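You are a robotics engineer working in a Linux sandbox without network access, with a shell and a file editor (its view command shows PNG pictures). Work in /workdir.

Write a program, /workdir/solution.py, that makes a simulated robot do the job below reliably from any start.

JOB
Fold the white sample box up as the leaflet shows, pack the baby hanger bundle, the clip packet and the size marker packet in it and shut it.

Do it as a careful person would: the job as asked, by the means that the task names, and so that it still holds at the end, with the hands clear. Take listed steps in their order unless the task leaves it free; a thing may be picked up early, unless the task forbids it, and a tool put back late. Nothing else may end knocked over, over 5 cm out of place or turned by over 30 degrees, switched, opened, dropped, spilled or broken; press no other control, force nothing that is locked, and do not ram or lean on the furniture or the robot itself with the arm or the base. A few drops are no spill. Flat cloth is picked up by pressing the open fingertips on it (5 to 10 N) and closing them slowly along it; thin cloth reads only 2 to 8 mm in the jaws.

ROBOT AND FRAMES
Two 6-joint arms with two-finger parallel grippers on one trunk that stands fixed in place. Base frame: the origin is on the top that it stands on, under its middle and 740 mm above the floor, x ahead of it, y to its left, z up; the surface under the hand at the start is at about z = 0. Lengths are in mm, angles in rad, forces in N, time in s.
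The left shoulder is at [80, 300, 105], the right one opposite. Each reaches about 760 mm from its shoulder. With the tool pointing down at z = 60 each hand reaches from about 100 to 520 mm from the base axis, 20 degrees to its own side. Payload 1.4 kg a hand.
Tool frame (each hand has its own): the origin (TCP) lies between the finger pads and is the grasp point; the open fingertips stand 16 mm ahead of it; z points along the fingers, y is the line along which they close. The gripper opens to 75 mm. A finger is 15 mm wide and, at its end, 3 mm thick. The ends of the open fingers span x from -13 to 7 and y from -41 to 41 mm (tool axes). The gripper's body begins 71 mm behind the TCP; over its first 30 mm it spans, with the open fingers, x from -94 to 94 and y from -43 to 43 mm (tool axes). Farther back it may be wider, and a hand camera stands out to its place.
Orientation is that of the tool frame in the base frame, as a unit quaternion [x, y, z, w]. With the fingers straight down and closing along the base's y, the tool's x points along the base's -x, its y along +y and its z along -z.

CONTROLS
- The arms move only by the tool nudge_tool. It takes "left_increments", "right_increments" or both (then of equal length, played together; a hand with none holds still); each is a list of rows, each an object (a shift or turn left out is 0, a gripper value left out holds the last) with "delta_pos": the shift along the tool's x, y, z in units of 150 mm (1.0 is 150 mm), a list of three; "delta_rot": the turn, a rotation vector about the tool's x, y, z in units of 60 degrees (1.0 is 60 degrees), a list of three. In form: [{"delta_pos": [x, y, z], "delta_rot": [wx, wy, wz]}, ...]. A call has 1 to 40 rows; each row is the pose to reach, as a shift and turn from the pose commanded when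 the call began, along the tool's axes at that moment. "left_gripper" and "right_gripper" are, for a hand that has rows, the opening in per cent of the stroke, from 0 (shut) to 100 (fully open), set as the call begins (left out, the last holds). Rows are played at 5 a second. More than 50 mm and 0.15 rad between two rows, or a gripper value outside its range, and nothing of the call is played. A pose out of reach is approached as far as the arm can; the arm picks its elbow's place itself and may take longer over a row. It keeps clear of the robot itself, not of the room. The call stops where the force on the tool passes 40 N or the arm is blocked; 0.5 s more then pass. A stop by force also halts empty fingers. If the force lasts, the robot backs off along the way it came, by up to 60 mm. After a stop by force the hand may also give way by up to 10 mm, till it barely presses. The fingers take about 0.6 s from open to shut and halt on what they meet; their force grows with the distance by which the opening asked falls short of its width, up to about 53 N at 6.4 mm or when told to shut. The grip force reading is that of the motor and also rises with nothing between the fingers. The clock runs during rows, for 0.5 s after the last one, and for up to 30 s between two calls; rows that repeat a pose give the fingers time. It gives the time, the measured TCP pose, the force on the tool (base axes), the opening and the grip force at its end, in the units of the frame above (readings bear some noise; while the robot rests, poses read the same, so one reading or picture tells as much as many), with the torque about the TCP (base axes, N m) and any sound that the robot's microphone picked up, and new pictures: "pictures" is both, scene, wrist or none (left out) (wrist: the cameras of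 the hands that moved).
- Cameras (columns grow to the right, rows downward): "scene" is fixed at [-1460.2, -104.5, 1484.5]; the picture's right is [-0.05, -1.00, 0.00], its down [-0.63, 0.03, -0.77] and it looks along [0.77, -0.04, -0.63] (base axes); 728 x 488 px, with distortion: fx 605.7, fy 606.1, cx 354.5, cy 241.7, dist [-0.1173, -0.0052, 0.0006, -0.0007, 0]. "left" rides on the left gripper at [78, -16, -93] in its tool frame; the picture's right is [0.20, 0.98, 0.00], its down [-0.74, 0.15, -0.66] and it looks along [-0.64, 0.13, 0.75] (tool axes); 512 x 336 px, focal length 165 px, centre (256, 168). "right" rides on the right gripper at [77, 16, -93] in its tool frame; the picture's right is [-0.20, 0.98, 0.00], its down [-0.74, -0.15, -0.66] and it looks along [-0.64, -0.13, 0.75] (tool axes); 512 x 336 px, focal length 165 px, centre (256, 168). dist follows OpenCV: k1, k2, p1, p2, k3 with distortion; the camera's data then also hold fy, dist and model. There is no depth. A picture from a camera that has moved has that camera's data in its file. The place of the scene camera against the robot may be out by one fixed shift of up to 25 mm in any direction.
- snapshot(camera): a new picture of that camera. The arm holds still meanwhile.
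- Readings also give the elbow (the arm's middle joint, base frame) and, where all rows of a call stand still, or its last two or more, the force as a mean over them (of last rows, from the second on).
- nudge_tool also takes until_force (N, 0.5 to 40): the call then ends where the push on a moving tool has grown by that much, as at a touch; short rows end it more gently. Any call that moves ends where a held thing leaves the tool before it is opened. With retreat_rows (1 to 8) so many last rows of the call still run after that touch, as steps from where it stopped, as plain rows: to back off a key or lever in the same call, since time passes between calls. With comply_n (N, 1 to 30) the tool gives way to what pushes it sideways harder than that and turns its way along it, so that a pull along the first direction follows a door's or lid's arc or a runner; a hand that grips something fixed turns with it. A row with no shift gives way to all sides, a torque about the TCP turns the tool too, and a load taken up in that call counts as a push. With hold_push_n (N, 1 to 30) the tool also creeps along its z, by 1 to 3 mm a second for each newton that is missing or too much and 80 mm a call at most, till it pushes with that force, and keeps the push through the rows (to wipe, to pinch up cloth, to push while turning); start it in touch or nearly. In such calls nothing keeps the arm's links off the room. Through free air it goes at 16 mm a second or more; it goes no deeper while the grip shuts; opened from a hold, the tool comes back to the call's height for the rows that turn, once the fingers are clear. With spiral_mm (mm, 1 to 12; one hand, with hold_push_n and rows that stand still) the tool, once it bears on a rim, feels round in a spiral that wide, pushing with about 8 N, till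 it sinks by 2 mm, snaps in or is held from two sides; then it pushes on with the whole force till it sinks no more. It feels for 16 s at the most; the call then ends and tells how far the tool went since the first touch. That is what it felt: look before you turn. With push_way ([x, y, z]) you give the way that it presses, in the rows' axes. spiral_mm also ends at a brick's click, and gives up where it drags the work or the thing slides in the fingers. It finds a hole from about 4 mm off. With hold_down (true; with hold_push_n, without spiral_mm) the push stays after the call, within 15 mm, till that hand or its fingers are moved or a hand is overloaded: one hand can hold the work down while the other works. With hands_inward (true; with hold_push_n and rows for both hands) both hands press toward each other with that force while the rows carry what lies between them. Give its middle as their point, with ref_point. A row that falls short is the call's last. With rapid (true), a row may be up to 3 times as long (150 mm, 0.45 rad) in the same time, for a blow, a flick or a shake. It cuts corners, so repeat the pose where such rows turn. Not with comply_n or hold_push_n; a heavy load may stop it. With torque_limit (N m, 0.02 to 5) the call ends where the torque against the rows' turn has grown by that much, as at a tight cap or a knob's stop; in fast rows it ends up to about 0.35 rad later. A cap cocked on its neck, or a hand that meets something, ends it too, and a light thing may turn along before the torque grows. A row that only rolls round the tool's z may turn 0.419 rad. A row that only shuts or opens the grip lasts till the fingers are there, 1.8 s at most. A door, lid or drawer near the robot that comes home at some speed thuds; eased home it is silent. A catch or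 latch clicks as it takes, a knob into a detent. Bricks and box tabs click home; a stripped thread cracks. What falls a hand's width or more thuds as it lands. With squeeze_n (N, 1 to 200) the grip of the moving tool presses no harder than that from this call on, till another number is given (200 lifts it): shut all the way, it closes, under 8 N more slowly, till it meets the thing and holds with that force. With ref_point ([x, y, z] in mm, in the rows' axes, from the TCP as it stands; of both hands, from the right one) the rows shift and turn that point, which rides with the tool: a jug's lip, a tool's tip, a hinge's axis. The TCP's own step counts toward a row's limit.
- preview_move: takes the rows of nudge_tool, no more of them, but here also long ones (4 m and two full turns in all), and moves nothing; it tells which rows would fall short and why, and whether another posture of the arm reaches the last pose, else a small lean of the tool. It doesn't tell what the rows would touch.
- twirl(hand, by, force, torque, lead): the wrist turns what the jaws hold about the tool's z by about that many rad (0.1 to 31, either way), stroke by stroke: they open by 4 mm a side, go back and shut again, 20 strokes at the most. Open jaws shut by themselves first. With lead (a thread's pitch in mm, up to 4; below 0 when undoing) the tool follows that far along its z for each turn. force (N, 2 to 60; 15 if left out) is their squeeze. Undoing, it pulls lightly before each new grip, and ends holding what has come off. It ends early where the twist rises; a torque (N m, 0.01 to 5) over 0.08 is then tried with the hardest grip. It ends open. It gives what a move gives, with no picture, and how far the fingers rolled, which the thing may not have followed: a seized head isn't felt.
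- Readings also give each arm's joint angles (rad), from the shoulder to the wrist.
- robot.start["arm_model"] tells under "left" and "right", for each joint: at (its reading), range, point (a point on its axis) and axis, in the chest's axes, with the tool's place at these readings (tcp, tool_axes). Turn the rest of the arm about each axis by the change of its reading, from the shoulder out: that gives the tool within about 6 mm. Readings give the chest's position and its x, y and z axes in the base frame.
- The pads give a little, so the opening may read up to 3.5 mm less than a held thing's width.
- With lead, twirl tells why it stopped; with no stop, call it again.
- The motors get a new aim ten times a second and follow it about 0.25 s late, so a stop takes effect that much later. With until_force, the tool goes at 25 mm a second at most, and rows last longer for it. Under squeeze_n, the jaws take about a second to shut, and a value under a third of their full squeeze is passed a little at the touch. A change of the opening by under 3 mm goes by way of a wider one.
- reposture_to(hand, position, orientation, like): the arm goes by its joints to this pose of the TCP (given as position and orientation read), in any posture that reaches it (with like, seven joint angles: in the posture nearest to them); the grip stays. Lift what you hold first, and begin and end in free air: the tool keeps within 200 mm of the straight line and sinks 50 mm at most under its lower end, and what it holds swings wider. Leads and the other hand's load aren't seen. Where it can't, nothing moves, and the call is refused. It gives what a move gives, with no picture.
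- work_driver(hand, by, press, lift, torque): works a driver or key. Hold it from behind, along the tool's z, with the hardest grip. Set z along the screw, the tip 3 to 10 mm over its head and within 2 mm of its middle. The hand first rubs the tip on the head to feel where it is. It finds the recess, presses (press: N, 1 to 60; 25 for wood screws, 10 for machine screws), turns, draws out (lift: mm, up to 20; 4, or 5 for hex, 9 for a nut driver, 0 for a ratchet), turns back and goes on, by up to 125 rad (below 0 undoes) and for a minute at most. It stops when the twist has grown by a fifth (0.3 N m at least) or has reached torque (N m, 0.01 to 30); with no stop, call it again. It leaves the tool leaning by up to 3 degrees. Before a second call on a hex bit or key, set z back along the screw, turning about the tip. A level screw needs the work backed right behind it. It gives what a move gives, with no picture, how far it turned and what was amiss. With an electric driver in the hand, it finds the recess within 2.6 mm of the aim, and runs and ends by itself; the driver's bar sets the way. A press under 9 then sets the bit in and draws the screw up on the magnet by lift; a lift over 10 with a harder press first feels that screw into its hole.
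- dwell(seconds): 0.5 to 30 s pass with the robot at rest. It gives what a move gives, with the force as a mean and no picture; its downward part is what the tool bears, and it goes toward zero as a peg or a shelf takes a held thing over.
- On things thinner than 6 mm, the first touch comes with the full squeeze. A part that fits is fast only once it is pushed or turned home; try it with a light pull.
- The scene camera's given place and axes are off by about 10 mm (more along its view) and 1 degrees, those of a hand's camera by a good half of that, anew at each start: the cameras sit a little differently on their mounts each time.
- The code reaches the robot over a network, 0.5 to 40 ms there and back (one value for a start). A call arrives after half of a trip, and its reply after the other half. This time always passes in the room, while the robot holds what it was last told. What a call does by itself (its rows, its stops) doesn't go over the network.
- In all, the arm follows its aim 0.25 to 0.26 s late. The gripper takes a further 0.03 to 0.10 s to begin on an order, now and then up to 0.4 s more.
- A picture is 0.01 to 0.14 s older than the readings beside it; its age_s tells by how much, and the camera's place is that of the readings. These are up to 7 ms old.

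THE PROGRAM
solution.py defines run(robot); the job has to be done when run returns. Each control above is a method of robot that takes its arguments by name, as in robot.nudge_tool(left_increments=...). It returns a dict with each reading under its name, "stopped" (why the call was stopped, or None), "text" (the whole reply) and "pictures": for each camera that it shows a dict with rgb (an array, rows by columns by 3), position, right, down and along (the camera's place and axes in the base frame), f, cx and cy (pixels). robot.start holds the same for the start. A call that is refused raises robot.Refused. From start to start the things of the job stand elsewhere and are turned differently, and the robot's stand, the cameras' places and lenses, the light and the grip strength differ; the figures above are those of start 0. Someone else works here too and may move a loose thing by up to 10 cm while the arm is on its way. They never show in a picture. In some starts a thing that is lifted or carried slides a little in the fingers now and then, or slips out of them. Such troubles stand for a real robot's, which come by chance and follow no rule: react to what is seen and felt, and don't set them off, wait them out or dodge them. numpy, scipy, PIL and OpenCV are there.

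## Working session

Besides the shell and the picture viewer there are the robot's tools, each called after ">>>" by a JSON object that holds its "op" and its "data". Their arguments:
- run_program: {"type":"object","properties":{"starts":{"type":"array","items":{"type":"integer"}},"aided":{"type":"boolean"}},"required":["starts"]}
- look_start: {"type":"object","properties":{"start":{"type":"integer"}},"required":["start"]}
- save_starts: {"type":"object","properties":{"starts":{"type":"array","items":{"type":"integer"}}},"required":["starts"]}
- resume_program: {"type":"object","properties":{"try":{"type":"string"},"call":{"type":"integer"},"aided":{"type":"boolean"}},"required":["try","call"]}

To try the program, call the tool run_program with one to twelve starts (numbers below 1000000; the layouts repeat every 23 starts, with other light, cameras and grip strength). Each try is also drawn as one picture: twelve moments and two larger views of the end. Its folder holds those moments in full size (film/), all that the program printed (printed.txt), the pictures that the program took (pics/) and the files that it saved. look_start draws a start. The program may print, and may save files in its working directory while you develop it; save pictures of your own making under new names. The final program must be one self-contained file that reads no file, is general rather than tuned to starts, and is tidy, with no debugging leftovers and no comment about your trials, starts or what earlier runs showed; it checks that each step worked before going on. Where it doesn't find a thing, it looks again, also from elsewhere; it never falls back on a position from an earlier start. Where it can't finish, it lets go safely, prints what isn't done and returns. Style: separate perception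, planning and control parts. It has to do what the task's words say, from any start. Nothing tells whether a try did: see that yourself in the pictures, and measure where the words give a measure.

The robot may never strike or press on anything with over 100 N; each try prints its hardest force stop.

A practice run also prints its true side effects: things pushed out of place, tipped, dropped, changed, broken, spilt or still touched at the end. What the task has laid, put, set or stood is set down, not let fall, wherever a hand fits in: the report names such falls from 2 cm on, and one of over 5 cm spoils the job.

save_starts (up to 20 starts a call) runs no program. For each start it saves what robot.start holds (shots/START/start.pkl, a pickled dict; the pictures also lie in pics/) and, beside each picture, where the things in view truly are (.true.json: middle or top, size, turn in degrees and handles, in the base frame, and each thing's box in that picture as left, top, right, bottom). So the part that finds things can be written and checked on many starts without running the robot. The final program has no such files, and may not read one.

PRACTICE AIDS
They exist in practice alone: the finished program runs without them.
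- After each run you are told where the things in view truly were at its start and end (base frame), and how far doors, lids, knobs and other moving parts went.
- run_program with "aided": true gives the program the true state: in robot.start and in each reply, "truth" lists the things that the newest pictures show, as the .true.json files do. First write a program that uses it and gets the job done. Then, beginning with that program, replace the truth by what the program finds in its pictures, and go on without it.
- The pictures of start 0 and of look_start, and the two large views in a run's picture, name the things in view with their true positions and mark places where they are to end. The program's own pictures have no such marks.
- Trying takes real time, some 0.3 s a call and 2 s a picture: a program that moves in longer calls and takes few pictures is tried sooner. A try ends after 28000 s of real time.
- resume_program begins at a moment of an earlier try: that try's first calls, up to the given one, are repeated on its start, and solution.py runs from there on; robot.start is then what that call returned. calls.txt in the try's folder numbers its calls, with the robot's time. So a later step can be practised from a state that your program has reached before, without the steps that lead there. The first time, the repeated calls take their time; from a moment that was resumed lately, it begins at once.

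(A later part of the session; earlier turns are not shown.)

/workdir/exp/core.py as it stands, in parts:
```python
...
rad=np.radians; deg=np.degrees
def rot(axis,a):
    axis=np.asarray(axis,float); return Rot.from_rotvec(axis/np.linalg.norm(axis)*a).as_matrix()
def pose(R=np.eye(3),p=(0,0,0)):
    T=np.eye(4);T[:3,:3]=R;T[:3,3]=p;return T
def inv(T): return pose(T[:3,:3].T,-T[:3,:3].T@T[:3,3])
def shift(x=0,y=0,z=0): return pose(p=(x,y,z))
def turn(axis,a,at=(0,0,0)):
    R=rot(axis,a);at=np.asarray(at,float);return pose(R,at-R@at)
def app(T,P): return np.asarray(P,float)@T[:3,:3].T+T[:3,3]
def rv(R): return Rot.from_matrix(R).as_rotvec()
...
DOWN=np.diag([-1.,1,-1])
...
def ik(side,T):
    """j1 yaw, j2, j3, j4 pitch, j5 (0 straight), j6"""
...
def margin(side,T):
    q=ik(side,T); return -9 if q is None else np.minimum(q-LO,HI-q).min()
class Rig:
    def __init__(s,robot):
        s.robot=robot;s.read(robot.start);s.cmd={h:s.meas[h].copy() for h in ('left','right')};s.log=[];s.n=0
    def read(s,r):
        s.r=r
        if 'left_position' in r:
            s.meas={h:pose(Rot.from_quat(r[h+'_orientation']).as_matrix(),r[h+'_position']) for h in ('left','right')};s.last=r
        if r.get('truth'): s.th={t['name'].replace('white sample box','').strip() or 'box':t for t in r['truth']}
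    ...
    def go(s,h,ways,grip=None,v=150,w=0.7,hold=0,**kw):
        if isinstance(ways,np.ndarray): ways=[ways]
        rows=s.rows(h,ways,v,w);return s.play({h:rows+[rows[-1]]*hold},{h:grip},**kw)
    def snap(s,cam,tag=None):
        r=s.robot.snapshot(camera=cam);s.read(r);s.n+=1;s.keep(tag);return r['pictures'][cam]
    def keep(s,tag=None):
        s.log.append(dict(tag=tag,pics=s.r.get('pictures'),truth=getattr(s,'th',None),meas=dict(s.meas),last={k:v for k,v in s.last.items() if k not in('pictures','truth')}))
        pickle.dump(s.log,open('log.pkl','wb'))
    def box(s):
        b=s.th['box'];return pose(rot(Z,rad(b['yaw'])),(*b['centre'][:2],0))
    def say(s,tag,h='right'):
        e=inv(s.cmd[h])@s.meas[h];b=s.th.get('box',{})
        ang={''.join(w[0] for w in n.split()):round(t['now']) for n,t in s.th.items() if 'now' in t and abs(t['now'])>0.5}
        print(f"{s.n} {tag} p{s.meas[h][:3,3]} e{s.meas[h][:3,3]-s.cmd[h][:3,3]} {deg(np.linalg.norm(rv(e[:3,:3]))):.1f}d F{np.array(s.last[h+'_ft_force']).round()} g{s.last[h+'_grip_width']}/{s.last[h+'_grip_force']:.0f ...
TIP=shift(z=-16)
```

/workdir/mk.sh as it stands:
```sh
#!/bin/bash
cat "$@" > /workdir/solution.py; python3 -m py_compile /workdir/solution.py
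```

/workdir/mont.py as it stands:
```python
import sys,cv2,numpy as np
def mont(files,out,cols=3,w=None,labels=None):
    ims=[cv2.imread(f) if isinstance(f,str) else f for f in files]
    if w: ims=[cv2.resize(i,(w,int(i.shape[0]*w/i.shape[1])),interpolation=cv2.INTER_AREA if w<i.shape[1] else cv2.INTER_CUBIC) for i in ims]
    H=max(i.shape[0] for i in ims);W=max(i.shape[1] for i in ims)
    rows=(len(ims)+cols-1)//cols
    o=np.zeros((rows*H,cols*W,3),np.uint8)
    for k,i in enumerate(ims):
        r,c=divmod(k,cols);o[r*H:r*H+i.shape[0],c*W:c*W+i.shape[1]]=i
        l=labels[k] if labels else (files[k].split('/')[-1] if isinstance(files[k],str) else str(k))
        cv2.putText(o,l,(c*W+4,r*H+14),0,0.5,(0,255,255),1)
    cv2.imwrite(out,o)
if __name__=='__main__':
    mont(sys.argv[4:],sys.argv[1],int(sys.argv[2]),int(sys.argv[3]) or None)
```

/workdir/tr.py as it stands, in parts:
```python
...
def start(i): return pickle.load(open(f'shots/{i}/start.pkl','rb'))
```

View /workdir/v/a.png

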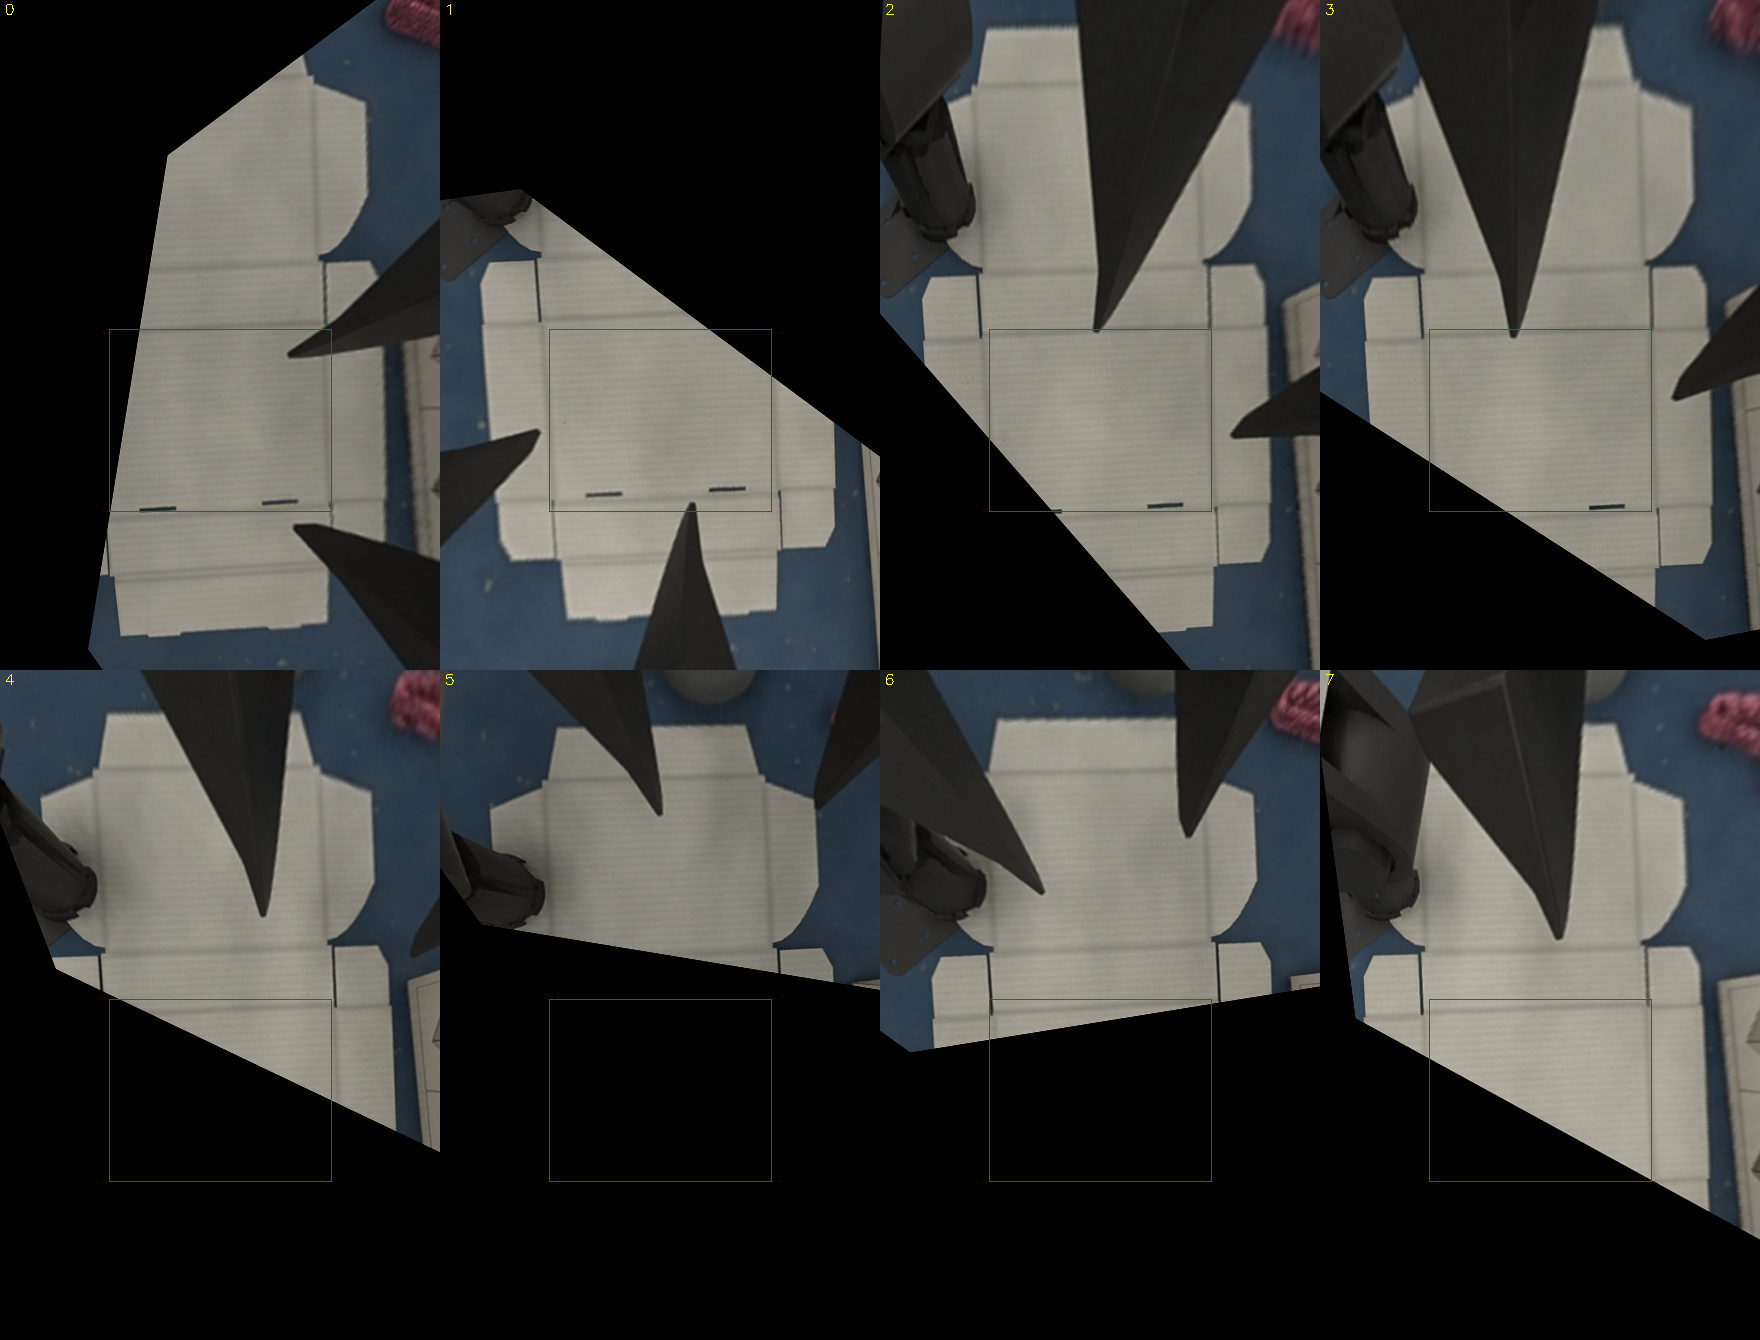

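```bash
cd /workdir; cat > a2.py <<'E'
import pickle,cv2,sys
sys.path.insert(0,'exp');from core import *
from scipy.optimize import least_squares
from scipy.ndimage import map_coordinates
from mont import mont
L=pickle.load(open('runs/006_start12/log.pkl','rb'))[:8]+pickle.load(open('runs/005_start12/log.pkl','rb'))[:1]
# half outline chains (x>0)
V=np.array([[0,-211],[45,-211],[45,-214],[80,-214],[80,-211],[106,-211],[107,-150], [113,-147],[160,-147],[169,-127],[169,-88],[170,-88],[170,88],[169,88],[169,127],[160,147],[113,147],[109,153],[125,159],[141,174],[152,192],[160,210],[160,298],[107,318],[104,325],[95,376],[0,376]],float)
segs=[(i,i+1) for i in range(len(V)-1) if i not in(1,3,6,10,12,16,23)]
def cam(e):
    p=e['pics']['right'];b=e['truth']['box'];B=pose(rot(Z,rad(b['yaw'])),(*b['centre'][:2],0))
    R=np.stack([p['right'],p['down'],p['along']],1);R=Rot.from_matrix(R).as_matrix()
    return inv(B)@pose(R,p['position'])
C=[cam(e) for e in L];C0=[c.copy() for c in C];f=164.8
def pr(C,P):
    q=app(inv(C),P);return q[:,:2]/q[:,2:]*f+(255.5,167.5),q[:,2]
imgs=[e['pics']['right']['rgb'].astype(float) for e in L]
def pts(V,idx):
    i,j,t,s,z=idx.T;i=i.astype(int);j=j.astype(int);P=V[i]*(1-t[:,None])+V[j]*t[:,None];return np.c_[P[:,0]*s,P[:,1],z]
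for it,rng in enumerate([16,12,8,5,3,3,3,2,2,2]):
    obs=[]
    for k,im in enumerate(imgs):
        idx=[]
        for i,j in segs:
            n=max(2,int(np.linalg.norm(V[i]-V[j])/4))
            for s in(1,-1):
                for t in (np.arange(n)+1)/(n+1): idx.append((i,j,t,s,3))
        idx=np.array(idx);P=pts(V,idx);d=V[idx[:,1].astype(int)]-V[idx[:,0].astype(int)];d/=np.linalg.norm(d,axis=1)[:,None]
        N=np.c_[d[:,1]*idx[:,3],-d[:,0],0*d[:,0]]
        u,z=pr(C[k],P);T=np.cross(N,Z);tt=pr(C[k],P+T)[0]-u;n=np.c_[tt[:,1],-tt[:,0]];n/=np.linalg.norm(n,axis=1)[:,None]
        n*=np.sign(((pr(C[k],P+N)[0]-u)*n).sum(1))[:,None]
        ss=np.arange(-rng-2,rng+2.01,.25);q=u[:,None]+ss[None,:,None]*n[:,None]
        gr=map_coordinates(im.mean(2),[q[...,1],q[...,0]],order=3,cval=0);bl=map_coordinates(im[...,2]-im[...,0],[q[...,1],q[...,0]],order=1)
        G=gr[:,4:-12]-gr[:,12:-4];m=G.argmax(1);r=np.arange(len(u))
        ok=(z>20)&(G.max(1)>35)&(bl[r,m+16]>12)&(u[:,0]>5)&(u[:,0]<505)&(u[:,1]>5)&(u[:,1]<330)
        obs.append((idx[ok],u[ok]+ss[m+8][ok,None]*n[ok],n[ok]))
    free=it>=3
    def unpack(x):
        Cs=[C[k]@pose(Rot.from_rotvec(x[6*k:6*k+3]/200).as_matrix(),x[6*k+3:6*k+6]) for k in range(len(C))]
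        return Cs,(V+x[6*len(C):].reshape(-1,2) if free else V)
    def res(x):
        Cs,W=unpack(x);o=[((pr(Cs[k],pts(W,i))[0]-u)*n).sum(1) for k,(i,u,n) in enumerate(obs)]
        return np.concatenate(o+[x*0.1,[30*(W[11,0]-169.9),30*(W[12,0]-169.9),30*W[0,0],30*W[-1,0],30*(W[7,1]+W[16,1])]])
    r=least_squares(res,np.zeros(6*len(C)+(V.size if free else 0)),loss='soft_l1',f_scale=.3,max_nfev=15);C,V=unpack(r.x);print(np.median(abs(r.fun)).round(3),end=' ')
print(V.round(1).tolist())
for k in range(len(C)):
    Tt=inv(pose(rot(Z,rad(53)),(320,-315,0)))@L[k]['meas']['right'];E=C[k]@inv(C0[k]);print(len(obs[k][0]),'rot(tool axes)',deg(Tt[:3,:3].T@rv(E[:3,:3])),'tcp',(E@Tt)[:3,3]-Tt[:3,3], 'q',deg(ik('right',L[k]['meas']['right'])))
Xg,Yg=np.meshgrid(np.arange(-190,190,.4),np.arange(400,-230,-.4));acc=0;ws=1e-9
for k,im in enumerate(imgs):
    u,z=pr(C[k],np.c_[Xg.ravel(),Yg.ravel(),0*Xg.ravel()+3]);u[z<5]=-9;u=u.reshape(*Xg.shape,2).astype('f4')
    o=cv2.remap(im,u[...,0],u[...,1],cv2.INTER_CUBIC);w=cv2.erode((o.max(2)>42).astype('u1'),np.ones((1,1)))*1.;w=cv2.erode(cv2.morphologyEx(w,cv2.MORPH_CLOSE,np.ones((15,15))),np.ones((15,15)))/np.linalg.norm(np.dstack([Xg,Yg,0*Xg])-C[k][:3,3],axis=2)**4*1e8
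    acc=acc+o*w[...,None];ws=ws+w
o=np.ascontiguousarray(np.clip(acc/ws[...,None]*1.4,0,255).astype('u1')[...,::-1]);px=lambda x,y:(int((x+190)/.4),int((400-y)/.4))
for x,y in V: cv2.circle(o,px(-x,y),2,(0,0,255),-1)
for y in (-156.5,-149.7,-91.5,91.5,149.6,323): cv2.line(o,px(-20,y),px(20,y),(0,0,255))
for x,y in ((111.5,0),(107.1,230),(-111.5,0)): cv2.line(o,px(x,y-10),px(x,y+10),(0,0,255))
cv2.imwrite('v/a.png',o)
E
python3 a2.py
```

```text
0.316 0.214 0.244 0.118 0.076 0.012 0.006 0.005 0.005 0.006 [[-0.0, -212.9], [45.0, -213.0], [45.0, -215.9], [80.0, -215.9], [80.0, -212.9], [106.3, -212.8], [109.3, -150.1], [112.9, -148.6], [158.1, -148.5], [168.2, -128.3], [167.8, -88.2], [169.9, -87.7], [169.9, 88.4], [167.9, 88.0], [168.1, 128.4], [158.0, 148.5], [112.9, 148.6], [107.9, 155.9], [121.2, 159.5], [135.8, 173.5], [147.6, 191.6], [157.4, 211.2], [157.4, 297.1], [106.6, 317.1], [102.3, 324.7], [90.8, 373.1], [-0.0, 373.1]]
195 rot(tool axes) [ 1.9 -0.6  3.1] tcp [ 3.6  4.  -2.9] q [  4.2   3.7  97.4  79.1   0.5 -51.3]
191 rot(tool axes) [-1.1 -1.6  2.5] tcp [-3.  -8.1 -3.2] q [-10.8   3.9  97.6  79.    0.6  51.2]
231 rot(tool axes) [1.8 1.  3.1] tcp [-1.8  7.3 -1.6] q [  6.1  -4.2 105.3  78.9   0.4 -99.5]
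218 rot(tool axes) [1.4 1.4 2.9] tcp [-3.1  8.3 -1.5] q [   5.8   -7.1  107.9   78.7    0.4 -116. ]
181 rot(tool axes) [1.8 0.9 3. ] tcp [-3.3  9.5 -2. ] q [ 37.6  -3.3 109.6  75.    0.2 -91.5]
135 rot(tool axes) [1.9 0.5 2.9] tcp [-3.4 11.7 -3.1] q [ 67.3 -14.7 118.5  75.7   0.2 -78. ]
165 rot(tool axes) [1.4 1.5 3.1] tcp [-5.8  8.8 -2.1] q [  50.2  -30.5  128.4   81.2    0.  -113.6]
183 rot(tool axes) [1.9 0.7 2.8] tcp [-2.8  9.2 -2.6] q [ 38.7 -44.  124.3  75.1 -10.  -92.7]
131 rot(tool axes) [ 0.5 -1.7  2.7] tcp [-1.8 -7.7 -3.4] q [-35.8  -0.3 116.2  65.    0.3   1.8]
```

View /workdir/v/a.png

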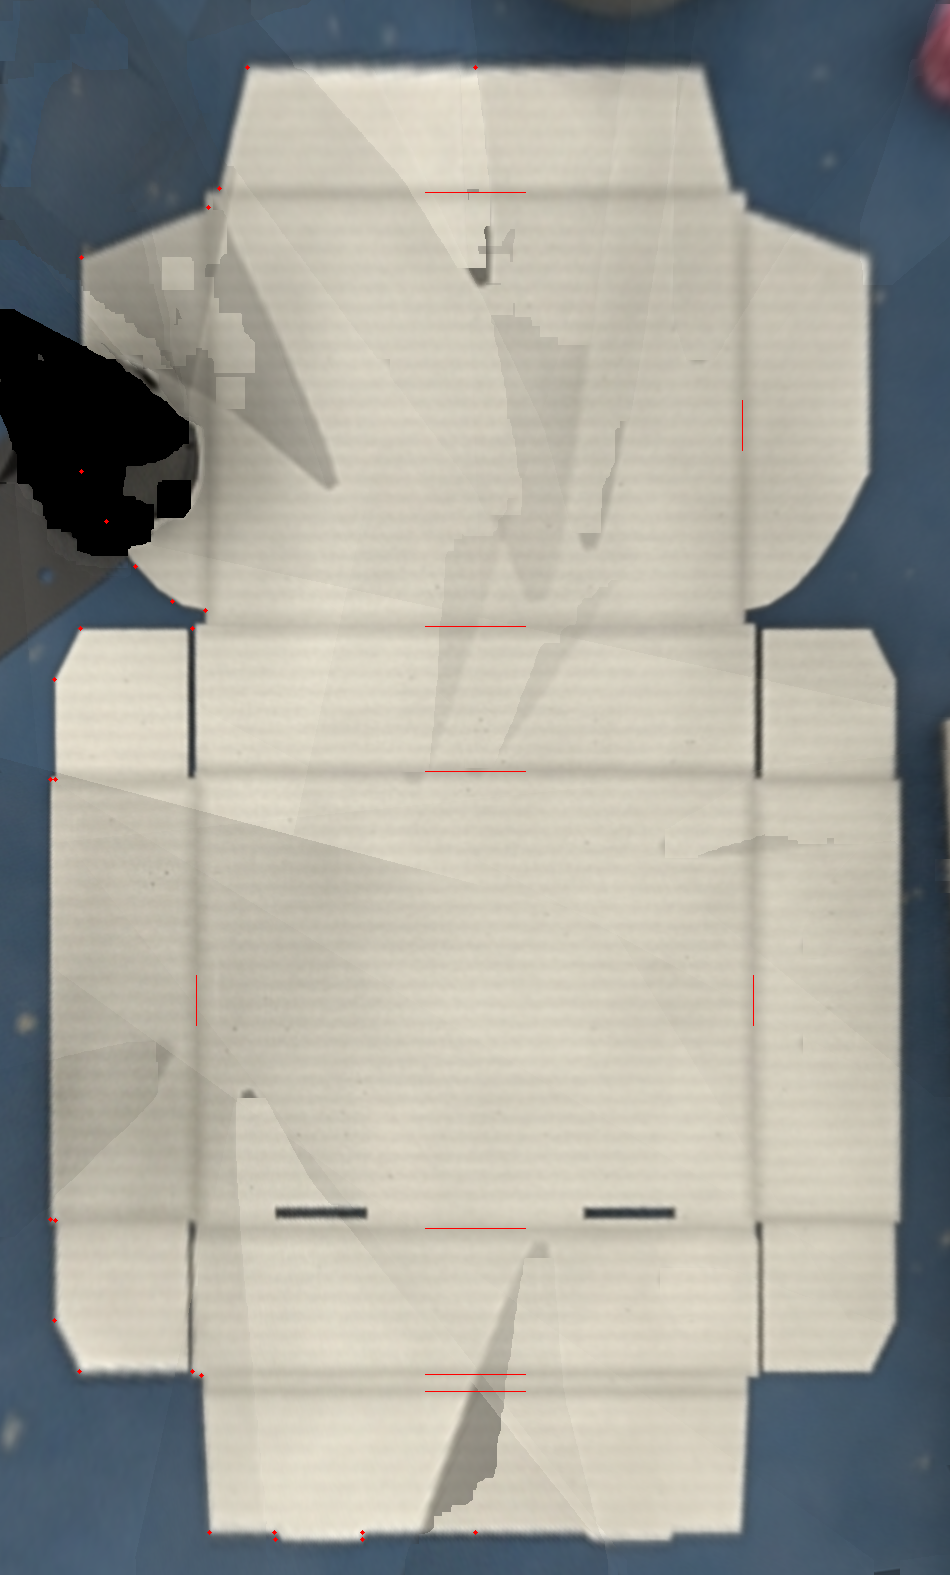

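```bash
cd /workdir
cat > exp/e1.py <<'E'
def run(robot):
    g=Rig(robot);h='right';B=g.box()
    cands=[B[:3,:3]@rot(Z,a)@DOWN for a in (np.pi/2,-np.pi/2)]
    c=app(B,(-134,0,40));R=max(cands,key=lambda R:margin(h,pose(R,c)))
    yb=B[:3,1]
    T=turn(yb,rad(-2),c)@pose(R,c)@TIP
    g.go(h,T,grip=75,hold=3);g.say('above')
    g.go(h,shift(z=-70)@T,v=25,until_force=5);g.say('touch')
    inner=app(g.meas[h],(0,0,16))+B[:3,0]*37.5
    g.go(h,shift(z=-12)@g.cmd[h],hold=2,pictures='wrist');g.say('press');g.keep()
    g.go(h,g.cmd[h],grip=0,squeeze_n=5,hold=5,pictures='wrist');g.say('close');g.keep()
    inner=inner-Z*12
    for a in range(10):
        g.go(h,turn(yb,rad(4),inner)@g.cmd[h],w=0.2);g.say('roll')
    g.snap('right','rolled');g.snap('scene','rolled')
    g.go(h,g.cmd[h],grip=75,hold=2);g.say('open')
    robot.dwell(seconds=3);g.snap('scene','closed');g.say('wait')
E
./mk.sh exp/core.py exp/e1.py
```

```text
(no output)
```

>>> {"op": "run_program", "data": {"starts": [12], "aided": true}}

```text
start 12: the program ran to its end; ended at 29 s after 19 calls; force stops 0; side effects: samples is still touched; picture: runs/007_start12/film.png
truly, at the start (base frame, mm): white sample box middle [320.0, -315.0, 2.0], turned 53.0 degrees; baby hanger bundle middle [210.0, 102.0, 8.0], turned 49.0 degrees; white sample box inside top [319.0, -314.0, 3.0], turned 53.0 degrees; clip packet middle [310.0, 314.0, 9.0], turned -21.0 degrees; size marker packet middle [537.0, -549.0, 9.0], turned -139.0 degrees; white sample box right side middle [405.0, -203.0, 2.0], turned to 0.0 degrees (shut 90.0, open 0.0); white sample box front wall middle [417.0, -388.0, 2.0], turned to -0.0 degrees (shut 90.0, open 0.0); white sample box right front ear middle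 [499.0, -274.0, 2.0], turned to -0.0 degrees (shut 90.0, open 0.0); white sample box wall top middle [443.0, -408.0, 2.0], turned to -0.0 degrees (shut 90.0, open 0.0); white sample box inner wall middle [468.0, -427.0, 2.0], turned to -0.0 degrees (shut 90.0, open 0.0); white sample box back wall middle [224.0, -242.0, 2.0], turned to -0.0 degrees (shut 90.0, open 0.0); white sample box right back ear middle [311.0, -132.0, 2.0], turned to 0.0 degrees (shut 90.0, open 0.0); leaflet middle [572.0, -137.0, 133.0], turned -34.0 degrees; white sample box left side middle [236.0, -427.0, 2.0], turned to 0.0 degrees (shut 90.0, open 0.0); white sample box left front ear middle [330.0, -498.0, 2.0], turned to -0.0 degrees (shut 90.0, open 0.0); white sample box left back ear middle [142.0, -356.0, 2.0], turned to 0.0 degrees (shut 90.0, open 0.0)
truly, at the end (base frame, mm): white sample box middle [312.0, -329.0, 2.0], turned 51.0 degrees; white sample box inside top [311.0, -328.0, 3.0], turned 51.0 degrees; clip packet middle [310.0, 314.0, 9.0], turned -21.0 degrees; size marker packet middle [537.0, -549.0, 9.0], turned -139.0 degrees; white sample box left side middle [223.0, -438.0, 2.0], turned to 0.6 degrees (shut 90.0, open 0.0); white sample box left front ear middle [315.0, -513.0, 2.0], turned to 0.0 degrees (shut 90.0, open 0.0); white sample box left back ear middle [132.0, -364.0, 2.0], turned to 0.0 degrees (shut 90.0, open 0.0); white sample box front wall middle [406.0, -405.0, 2.0], turned to 0.0 degrees (shut 90.0, open 0.0); white sample box back wall middle [218.0, -253.0, 2.0], turned to 0.0 degrees (shut 90.0, open 0.0); white sample box wall top middle [431.0, -426.0, 2.0], turned to 0.0 degrees (shut 90.0, open 0.0); white sample box inner wall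 middle [456.0, -446.0, 2.0], turned to -0.0 degrees (shut 90.0, open 0.0); white sample box left lid wing middle [44.0, -279.0, 2.0], turned to 0.0 degrees (shut 90.0, open 0.0); white sample box right side middle [401.0, -220.0, 2.0], turned to 0.0 degrees (shut 90.0, open 0.0); white sample box lid middle [129.0, -180.0, 2.0], turned to -0.0 degrees (shut 90.0, open 0.0); white sample box right front ear middle [492.0, -294.0, 2.0], turned to 0.0 degrees (shut 90.0, open 0.0); white sample box right back ear middle [309.0, -146.0, 2.0], turned to 0.0 degrees (shut 90.0, open 0.0)
truly, parts that move: white sample box right side turns from 90 (shut) to 0 (open) degrees: 0 at the start, 0 to 0 on the way, 0 at the end; white sample box front wall turns from 90 (shut) to 0 (open) degrees: -0 at the start, -0 to -0 on the way, 0 at the end; white sample box right front ear turns from 90 (shut) to 0 (open) degrees: -0 at the start, -0 to -0 on the way, 0 at the end; white sample box wall top turns from 90 (shut) to 0 (open) degrees: -0 at the start, -0 to -0 on the way, 0 at the end; white sample box inner wall turns from 90 (shut) to 0 (open) degrees: -0 at the start, -0 to -0 on the way, -0 at the end; white sample box back wall turns from 90 (shut) to 0 (open) degrees: -0 at the start, -0 to 0.1 on the way, 0 at the end; white sample box right back ear turns from 90 (shut) to 0 (open) degrees: 0 at the start, 0 to 0 on the way, 0 at the end; white sample box left side turns from 90 (shut) to 0 (open) degrees: 0 at the start, 0 to 2.6 on the way, 0.6 at the end
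1 above p[ 238.1 -422.5   56.8] e[-0.9 -0.   0.8] 1.4d F[ 4. -2.  0.] g74.9/0 box[320, -315, 2]53.0 t0 {}
2 touch p[ 239.9 -424.2   18.7] e[0. 0. 0.] 0.0d F[-0. -1.  3.] g75.0/0 box[320, -315, 2]53.0 t0 {}
3 press p[ 240.  -424.6   18.2] e[ 0.1 -0.4 11.5] 0.2d F[ 0. -2. 10.] g75.0/0 box[320, -315, 2]53.0 t0 {}
4 close p[ 241.  -423.3   17.7] e[ 1.1  0.9 11. ] 0.8d F[ 1. -1. 10.] g66.9/5 box[320, -316, 2]53.0 t0 {}
5 roll p[ 241.4 -422.5   19. ] e[0.8 0.7 9.7] 2.6d F[-2. -4. 12.] g66.9/5 box[320, -316, 2]53.0 t0 {'ls': 3}
6 roll p[ 244.5 -418.9   21.1] e[3.  3.2 9.3] 2.7d F[0. 0. 7.] g53.3/0 box[319, -318, 2]53.0 t0 {'ls': 1}
7 roll p[ 247.5 -414.8   21.4] e[5.1 6.1 7.2] 3.6d F[-3.  1.  7.] g32.7/0 box[317, -322, 2]52.0 t0 {'ls': 1}
8 roll p[ 249.  -412.5   20.8] e[5.6 7.  4.3] 3.6d F[-2.  1.  4.] g11.9/0 box[313, -328, 2]51.0 t0 {'ls': 1}
9 roll p[ 247.2 -414.    20.2] e[2.6 4.  1.5] 3.0d F[-3.  1.  2.] g0.0/0 box[312, -330, 2]51.0 t0 {'ls': 1}
10 roll p[ 247.4 -413.3   20.5] e[ 1.6  3.1 -0.2] 2.7d F[-4.  1.  0.] g0.0/0 box[312, -330, 2]51.0 t0 {'ls': 1}
11 roll p[ 246.2 -412.4   20.8] e[-0.9  2.3 -1.8] 2.4d F[-4. -0.  0.] g0.0/0 box[312, -330, 2]51.0 t0 {'ls': 1}
12 roll p[ 245.2 -409.    22.1] e[-3.3  3.8 -2.2] 2.5d F[-5. -1. -1.] g0.0/0 box[312, -330, 2]51.0 t0 {'ls': 1}
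13 roll p[ 246.  -407.8   24.8] e[-3.9  3.1 -1.1] 2.0d F[-5. -1. -0.] g0.0/0 box[312, -330, 2]51.0 t0 {'ls': 1}
14 roll p[ 248.  -404.9   25.6] e[-3.4  4.  -1.7] 2.5d F[-5. -1.  0.] g0.0/0 box[312, -330, 2]51.0 t0 {'ls': 1}
17 open p[ 238.1 -418.2   44.2] e[-13.3  -9.3  16.9] 5.4d F[-2. -3.  6.] g74.3/0 box[312, -329, 2]51.0 t0 {'ls': 1}
18 wait p[ 238.1 -418.2   44.2] e[-13.3  -9.3  16.9] 5.4d F[-2. -3.  6.] g74.3/0 box[312, -329, 2]51.0 t0 {'ls': 1}
```

```bash
cd /workdir; cat > exp/e1.py <<'E'
def run(robot):
    g=Rig(robot);h='right'
    for lean,press,sq in ((-3.5,25,12),(-3.5,35,20)):
        B=g.box()
        cands=[B[:3,:3]@rot(Z,a)@DOWN for a in (np.pi/2,-np.pi/2)]
        c=app(B,(-131,0,40));R=max(cands,key=lambda R:margin(h,pose(R,c)))
        yb=B[:3,1]
        T=turn(yb,rad(lean),c)@pose(R,c)@TIP
        g.go(h,T,grip=75,hold=3,squeeze_n=200)
        g.go(h,shift(z=-70)@T,v=25,until_force=5)
        inner=app(g.meas[h],(0,0,16))+B[:3,0]*37.5
        g.go(h,shift(z=-press)@g.cmd[h],hold=2);g.say('press')
        g.go(h,g.cmd[h],grip=0,squeeze_n=sq,hold=5,pictures='wrist');g.say('close');g.keep()
        ok=True
        for a in range(12):
            i2=inner-Z*press
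            g.go(h,turn(yb,rad(3),inner-Z*press*0)@shift(z=press)@g.cmd[h] if 0 else shift(z=-press)@turn(yb,rad(3),inner)@shift(z=press)@g.cmd[h],w=0.2);g.say('roll')
            if g.last[h+'_grip_width']<45: ok=False;break
        g.snap('right','rolled');g.snap('scene','rolled')
        g.go(h,g.cmd[h],grip=75,hold=2);g.say('open')
        g.go(h,shift(z=60)@g.cmd[h],hold=2);g.say('up')
        if ok: break
    robot.dwell(seconds=3);g.snap('scene','closed');g.say('wait')
E
./mk.sh exp/core.py exp/e1.py
```

```text
(no output)
```

>>> {"op": "run_program", "data": {"starts": [12], "aided": true}}

```text
start 12: the program ran to its end; ended at 56 s after 38 calls; force stops 0; side effects: none; picture: runs/008_start12/film.png
truly, at the start (base frame, mm): white sample box middle [320.0, -315.0, 2.0], turned 53.0 degrees; baby hanger bundle middle [210.0, 102.0, 8.0], turned 49.0 degrees; white sample box inside top [319.0, -314.0, 3.0], turned 53.0 degrees; clip packet middle [310.0, 314.0, 9.0], turned -21.0 degrees; size marker packet middle [537.0, -549.0, 9.0], turned -139.0 degrees; white sample box right side middle [405.0, -203.0, 2.0], turned to 0.0 degrees (shut 90.0, open 0.0); white sample box front wall middle [417.0, -388.0, 2.0], turned to -0.0 degrees (shut 90.0, open 0.0); white sample box right front ear middle [499.0, -274.0, 2.0], turned to -0.0 degrees (shut 90.0, open 0.0); white sample box wall top middle [443.0, -408.0, 2.0], turned to -0.0 degrees (shut 90.0, open 0.0); white sample box inner wall middle [468.0, -427.0, 2.0], turned to -0.0 degrees (shut 90.0, open 0.0); white sample box back wall middle [224.0, -242.0, 2.0], turned to -0.0 degrees (shut 90.0, open 0.0); white sample box right back ear middle [311.0, -132.0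, 2.0], turned to 0.0 degrees (shut 90.0, open 0.0); leaflet middle [572.0, -137.0, 133.0], turned -34.0 degrees; white sample box left side middle [236.0, -427.0, 2.0], turned to 0.0 degrees (shut 90.0, open 0.0); white sample box left front ear middle [330.0, -498.0, 2.0], turned to -0.0 degrees (shut 90.0, open 0.0); white sample box left back ear middle [142.0, -356.0, 2.0], turned to 0.0 degrees (shut 90.0, open 0.0)
truly, at the end (base frame, mm): white sample box middle [318.0, -317.0, 2.0], turned 53.0 degrees; baby hanger bundle middle [210.0, 102.0, 8.0], turned 49.0 degrees; white sample box inside top [317.0, -316.0, 3.0], turned 53.0 degrees; clip packet middle [310.0, 314.0, 9.0], turned -21.0 degrees; size marker packet middle [537.0, -549.0, 9.0], turned -139.0 degrees; white sample box left side middle [233.0, -428.0, 9.0], turned to 13.9 degrees (shut 90.0, open 0.0); white sample box left back ear middle [140.0, -356.0, 9.0], turned to 0.0 degrees (shut 90.0, open 0.0); white sample box left front ear middle [327.0, -499.0, 9.0], turned to 0.0 degrees (shut 90.0, open 0.0); white sample box back wall middle [222.0, -243.0, 2.0], turned to -0.0 degrees (shut 90.0, open 0.0); white sample box front wall middle [414.0, -390.0, 2.0], turned to 0.0 degrees (shut 90.0, open 0.0); white sample box wall top middle [440.0, -410.0, 2.0], turned to -0.0 degrees (shut 90.0, open 0.0); white sample box inner wall middle [465.0, -429.0, 2.0], turned to -0.0 degrees (shut 90.0, open 0.0); white sample box left lid wing middle [49.0, -274.0, 2.0], turned to 0.0 degrees (shut 90.0, open 0.0); white sample box right side middle [404.0, -205.0, 2.0], turned to 0.0 degrees (shut 90.0, open 0.0); white sample box lid middle [131.0, -173.0, 2.0], turned to 0.0 degrees (shut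 90.0, open 0.0); white sample box right back ear middle [310.0, -134.0, 2.0], turned to 0.1 degrees (shut 90.0, open 0.0)
truly, parts that move: white sample box right side turns from 90 (shut) to 0 (open) degrees: 0 at the start, 0 to 0 on the way, 0 at the end; white sample box front wall turns from 90 (shut) to 0 (open) degrees: -0 at the start, -0 to 0.1 on the way, 0 at the end; white sample box right front ear turns from 90 (shut) to 0 (open) degrees: -0 at the start, -0 to -0 on the way, 0 at the end; white sample box wall top turns from 90 (shut) to 0 (open) degrees: -0 at the start, -0 to -0 on the way, -0 at the end; white sample box inner wall turns from 90 (shut) to 0 (open) degrees: -0 at the start, -0 to -0 on the way, -0 at the end; white sample box back wall turns from 90 (shut) to 0 (open) degrees: -0 at the start, -0 to 0.1 on the way, -0 at the end; white sample box right back ear turns from 90 (shut) to 0 (open) degrees: 0 at the start, 0 to 0.1 on the way, 0.1 at the end; white sample box left side turns from 90 (shut) to 0 (open) degrees: 0 at the start, 0 to 40.5 on the way, 13.9 at the end
43.9 -419.1   26.6] e[-2.3 -2.6 22.7] 1.6d F[-4. -2. 20.] g66.6/10 box[320, -316, 2]53.0 t0 {'ls': 19}
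11 roll p[ 248.2 -414.7   26. ] e[ 1.1  0.6 20.4] 2.4d F[-1.  2. 18.] g51.1/0 box[319, -318, 2]53.0 t0 {'ls': 4}
12 roll p[ 251.7 -411.    24.2] e[ 3.7  3.1 17.1] 2.8d F[ 0.  2. 17.] g31.2/0 box[318, -321, 2]52.0 t0 {'ls': 4}
15 open p[ 241.5 -423.7   33.6] e[-6.5 -9.6 26.5] 4.1d F[ 1. -1. 21.] g73.9/0 box[317, -322, 2]52.0 t0 {'ls': 4}
16 up p[ 243.  -413.3   60.2] e[-5.   0.8 -6.9] 1.8d F[ 0. -0. -2.] g74.7/0 box[317, -321, 2]52.0 t0 {'ls': 4}
19 press p[ 233.2 -423.2   14.1] e[-2.1  1.4 30.9] 0.8d F[ 2.  3. 29.] g74.3/0 box[317, -321, 2]52.0 t0 {'ls': 4}
20 close p[ 231.3 -426.6   14.2] e[-4. -2. 31.] 0.8d F[-1. -2. 29.] g61.4/18 box[316, -322, 2]52.0 t0 {'ls': 4}
21 roll p[ 231.5 -426.7   15.6] e[-4.3 -2.8 30.4] 1.5d F[-5. -7. 29.] g61.9/18 box[316, -322, 2]52.0 t0 {'ls': 4}
22 roll p[ 232.7 -426.8   17. ] e[-3.8 -3.7 29.9] 1.5d F[-5. -5. 29.] g61.5/17 box[316, -322, 2]52.0 t0 {'ls': 8}
23 roll p[ 233.  -425.8   18.6] e[-4.1 -3.5 29.6] 1.0d F[-4. -5. 29.] g61.2/16 box[316, -322, 2]52.0 t0 {'ls': 12}
24 roll p[ 233.3 -425.2   20.7] e[-4.6 -3.9 29.8] 0.9d F[-4. -3. 28.] g61.2/19 box[316, -322, 2]52.0 t0 {'ls': 15}
25 roll p[ 233.8 -424.6   22. ] e[-4.9 -4.3 29.4] 1.0d F[-4. -2. 28.] g61.0/18 box[316, -322, 2]52.0 t0 {'ls': 18}
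26 roll p[ 234.5 -423.7   24. ] e[-5.  -4.5 29.7] 1.1d F[-4. -1. 26.] g60.5/17 box[316, -322, 2]52.0 t0 {'ls': 22}
27 roll p[ 233.9 -424.5   26.6] e[-6.5 -6.4 30.7] 1.7d F[-3. -1. 24.] g54.9/19 box[316, -322, 2]52.0 t0 {'ls': 25}
28 roll p[ 235.  -423.6   27.7] e[-6.3 -6.7 30.2] 2.0d F[-2. -0. 24.] g54.8/19 box[316, -322, 2]52.0 t0 {'ls': 28}
29 roll p[ 235.8 -422.6   30. ] e[-6.5 -7.  31.1] 2.2d F[-1. -0. 25.] g54.6/19 box[316, -322, 2]52.0 t0 {'ls': 31}
30 roll p[ 236.9 -421.6   31.4] e[-6.5 -7.4 31.1] 2.4d F[ 0. -0. 24.] g54.6/18 box[316, -322, 2]52.0 t0 {'ls': 34}
31 roll p[ 237.6 -420.5   32.7] e[-6.9 -7.6 31.1] 2.6d F[-1.  1. 22.] g54.1/18 box[316, -322, 2]52.0 t0 {'ls': 37}
32 roll p[ 238.6 -419.2   33.9] e[-7.  -7.8 31.1] 2.9d F[-1.  0. 22.] g54.1/18 box[316, -322, 2]52.0 t0 {'ls': 40}
35 open p[ 234.9 -424.7   39.8] e[-10.7 -13.3  37. ] 5.8d F[ 1. -1. 24.] g73.8/0 box[316, -322, 2]52.0 t0 {'ls': 14}
36 up p[ 240.4 -413.4   56.4] e[-5.2 -2.  -6.4] 1.8d F[ 0.  0. -3.] g74.9/0 box[318, -317, 2]53.0 t0 {'ls': 14}
37 wait p[ 240.4 -413.4   56.4] e[-5.2 -2.  -6.4] 1.8d F[ 0.  0. -3.] g74.9/0 box[318, -317, 2]53.0 t0 {'ls': 14}
```

```bash
cd /workdir; python3 - <<'E'
s=open('exp/core.py').read()
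s=s.replace("s.robot=robot;s.read(robot.start);","s.robot=robot;s.read(robot.start)\n        if 'left_position' not in robot.start: s.read(robot.dwell(seconds=0.5))\n        ")
s=s.replace("    def snap(s","""    def posture(s,h,T):
        r=s.robot.reposture_to(hand=h,position=T[:3,3].tolist(),orientation=Rot.from_matrix(T[:3,:3]).as_quat().tolist());s.read(r);s.n+=1;s.cmd[h]=T.copy()
        if r['stopped']: print('  STOP',r['stopped'])
    def snap(s""")
open('exp/core.py','w').write(s)
E
cat > exp/e3.py <<'E'
def run(robot):
    g=Rig(robot);h='right';B=g.box()
    B=B@shift(3,0,2)
    def at(th,r,n=0):
        # tips at r from the crease, panel angle th
        T=B@shift(-111.5,0,1.5)@turn(Y,rad(th-90))@shift(-n,0,r)@pose(rot(Z,np.pi/2)@DOWN)@TIP
        return T
    print(deg(ik(h,at(35,40))),deg(ik(h,at(90,40))),deg(ik(h,at(150,40))))
    A=at(35,38);out=-B[:3,0]
    g.posture(h,shift(*(out*45+Z*40))@A);g.say('posture')
    g.go(h,shift(*(out*45))@A,grip=40,squeeze_n=200,hold=2);g.say('low')
    g.go(h,A,v=40,hold=2,pictures='both');g.say('in')
    g.go(h,A,grip=0,squeeze_n=30,hold=5,pictures='both');g.say('shut')
    th0=35
    for th in (60,90,120,145):
        for t in range(th0,th,15):
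            g.go(h,[at(u,32) for u in np.linspace(t,min(t+15,th),4)[1:]],w=0.4,hold=1);g.say(f'at {min(t+15,th)}')
        g.snap('scene')
        g.go(h,g.cmd[h],grip=40,hold=2);g.say('open')
        g.go(h,[at(u,34) for u in np.linspace(th,th-30,4)[1:]],w=0.4,hold=2);g.say('back')
        g.read(robot.dwell(seconds=4));g.say('wait')
        th0=max(35,int(g.th['left side']['now']))
        g.go(h,at(th0,32),w=0.4,hold=2)
        g.go(h,g.cmd[h],grip=0,hold=5)
    g.go(h,g.cmd[h],grip=40,hold=2,pictures='both');g.say('open')
E
./mk.sh exp/core.py exp/e3.py; tail -1 runs/008_start12/calls.txt
```

```text
38 56.3 s snapshot
```

>>> {"op": "resume_program", "data": {"try": "runs/008_start12", "call": 38, "aided": true}}

```text
start 12: the program crashed; ended at 57 s after 1 calls; force stops 0; side effects: none; picture: runs/009_start12/film.png
truly, at the start (base frame, mm): white sample box middle [320.0, -315.0, 2.0], turned 53.0 degrees; baby hanger bundle middle [210.0, 102.0, 8.0], turned 49.0 degrees; white sample box inside top [319.0, -314.0, 3.0], turned 53.0 degrees; clip packet middle [310.0, 314.0, 9.0], turned -21.0 degrees; size marker packet middle [537.0, -549.0, 9.0], turned -139.0 degrees; white sample box right side middle [405.0, -203.0, 2.0], turned to 0.0 degrees (shut 90.0, open 0.0); white sample box front wall middle [417.0, -388.0, 2.0], turned to -0.0 degrees (shut 90.0, open 0.0); white sample box right front ear middle [499.0, -274.0, 2.0], turned to -0.0 degrees (shut 90.0, open 0.0); white sample box wall top middle [443.0, -408.0, 2.0], turned to -0.0 degrees (shut 90.0, open 0.0); white sample box inner wall middle [468.0, -427.0, 2.0], turned to -0.0 degrees (shut 90.0, open 0.0); white sample box back wall middle [224.0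, -242.0, 2.0], turned to -0.0 degrees (shut 90.0, open 0.0); white sample box right back ear middle [311.0, -132.0, 2.0], turned to 0.0 degrees (shut 90.0, open 0.0); leaflet middle [572.0, -137.0, 133.0], turned -34.0 degrees; white sample box left side middle [236.0, -427.0, 2.0], turned to 0.0 degrees (shut 90.0, open 0.0); white sample box left front ear middle [330.0, -498.0, 2.0], turned to -0.0 degrees (shut 90.0, open 0.0); white sample box left back ear middle [142.0, -356.0, 2.0], turned to 0.0 degrees (shut 90.0, open 0.0)
truly, at the end (base frame, mm): white sample box middle [318.0, -317.0, 2.0], turned 53.0 degrees; baby hanger bundle middle [210.0, 102.0, 8.0], turned 49.0 degrees; white sample box inside top [317.0, -316.0, 3.0], turned 53.0 degrees; clip packet middle [310.0, 314.0, 9.0], turned -21.0 degrees; size marker packet middle [537.0, -549.0, 9.0], turned -139.0 degrees; white sample box left side middle [233.0, -428.0, 9.0], turned to 14.1 degrees (shut 90.0, open 0.0); white sample box left back ear middle [140.0, -356.0, 9.0], turned to 0.0 degrees (shut 90.0, open 0.0); white sample box left front ear middle [327.0, -499.0, 9.0], turned to 0.0 degrees (shut 90.0, open 0.0); white sample box back wall middle [222.0, -243.0, 2.0], turned to -0.0 degrees (shut 90.0, open 0.0); white sample box front wall middle [414.0, -390.0, 2.0], turned to 0.0 degrees (shut 90.0, open 0.0); white sample box wall top middle [440.0, -410.0, 2.0], turned to -0.0 degrees (shut 90.0, open 0.0); white sample box inner wall middle [465.0, -429.0, 2.0], turned to -0.0 degrees (shut 90.0, open 0.0); white sample box left lid wing middle [49.0, -274.0, 2.0], turned to 0.0 degrees (shut 90.0, open 0.0); white sample box right side middle [404.0, -205.0, 2.0], turned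 to 0.0 degrees (shut 90.0, open 0.0); white sample box lid middle [131.0, -173.0, 2.0], turned to -0.0 degrees (shut 90.0, open 0.0); white sample box right back ear middle [310.0, -133.0, 2.0], turned to 0.1 degrees (shut 90.0, open 0.0)
truly, parts that move: white sample box right side turns from 90 (shut) to 0 (open) degrees: 0 at the start, 0 to 0 on the way, 0 at the end; white sample box front wall turns from 90 (shut) to 0 (open) degrees: -0 at the start, -0 to 0.1 on the way, 0 at the end; white sample box right front ear turns from 90 (shut) to 0 (open) degrees: -0 at the start, -0 to -0 on the way, 0 at the end; white sample box wall top turns from 90 (shut) to 0 (open) degrees: -0 at the start, -0 to -0 on the way, -0 at the end; white sample box inner wall turns from 90 (shut) to 0 (open) degrees: -0 at the start, -0 to -0 on the way, -0 at the end; white sample box back wall turns from 90 (shut) to 0 (open) degrees: -0 at the start, -0 to 0.1 on the way, -0 at the end; white sample box right back ear turns from 90 (shut) to 0 (open) degrees: 0 at the start, 0 to 0.1 on the way, 0.1 at the end; white sample box left side turns from 90 (shut) to 0 (open) degrees: 0 at the start, 0 to 40.8 on the way, 14.1 at the end
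[-77.9  16.3 130.9  75.9  38.3 123.5] [ -26.   -20.4  136.3   64.1    0.  -169. ] [  15.7   31.6  115.1   87.3  -31.6 -110.8]
Traceback (most recent call last):
  File "solution.py", line 98, in run
    g.posture(h,shift(*(out*45+Z*40))@A);g.say('posture')
    ~~~~~~~~~^^^^^^^^^^^^^^^^^^^^^^^^^^^
  File "solution.py", line 75, in posture
    r=s.robot.reposture_to(hand=h,position=T[:3,3].tolist(),orientation=Rot.from_matrix(T[:3,:3]).as_quat().tolist());s.read(r);s.n+=1;s.cmd[h]=T.copy()
Refused: it found no way there; nothing moved
```

```bash
cd /workdir; sed -i 's/pose(rot(Z,np.pi\/2)@DOWN)@TIP/pose(rot(Z,-np.pi\/2)@DOWN)@TIP/' exp/e3.py; ./mk.sh exp/core.py exp/e3.py
```

```text
(no output)
```

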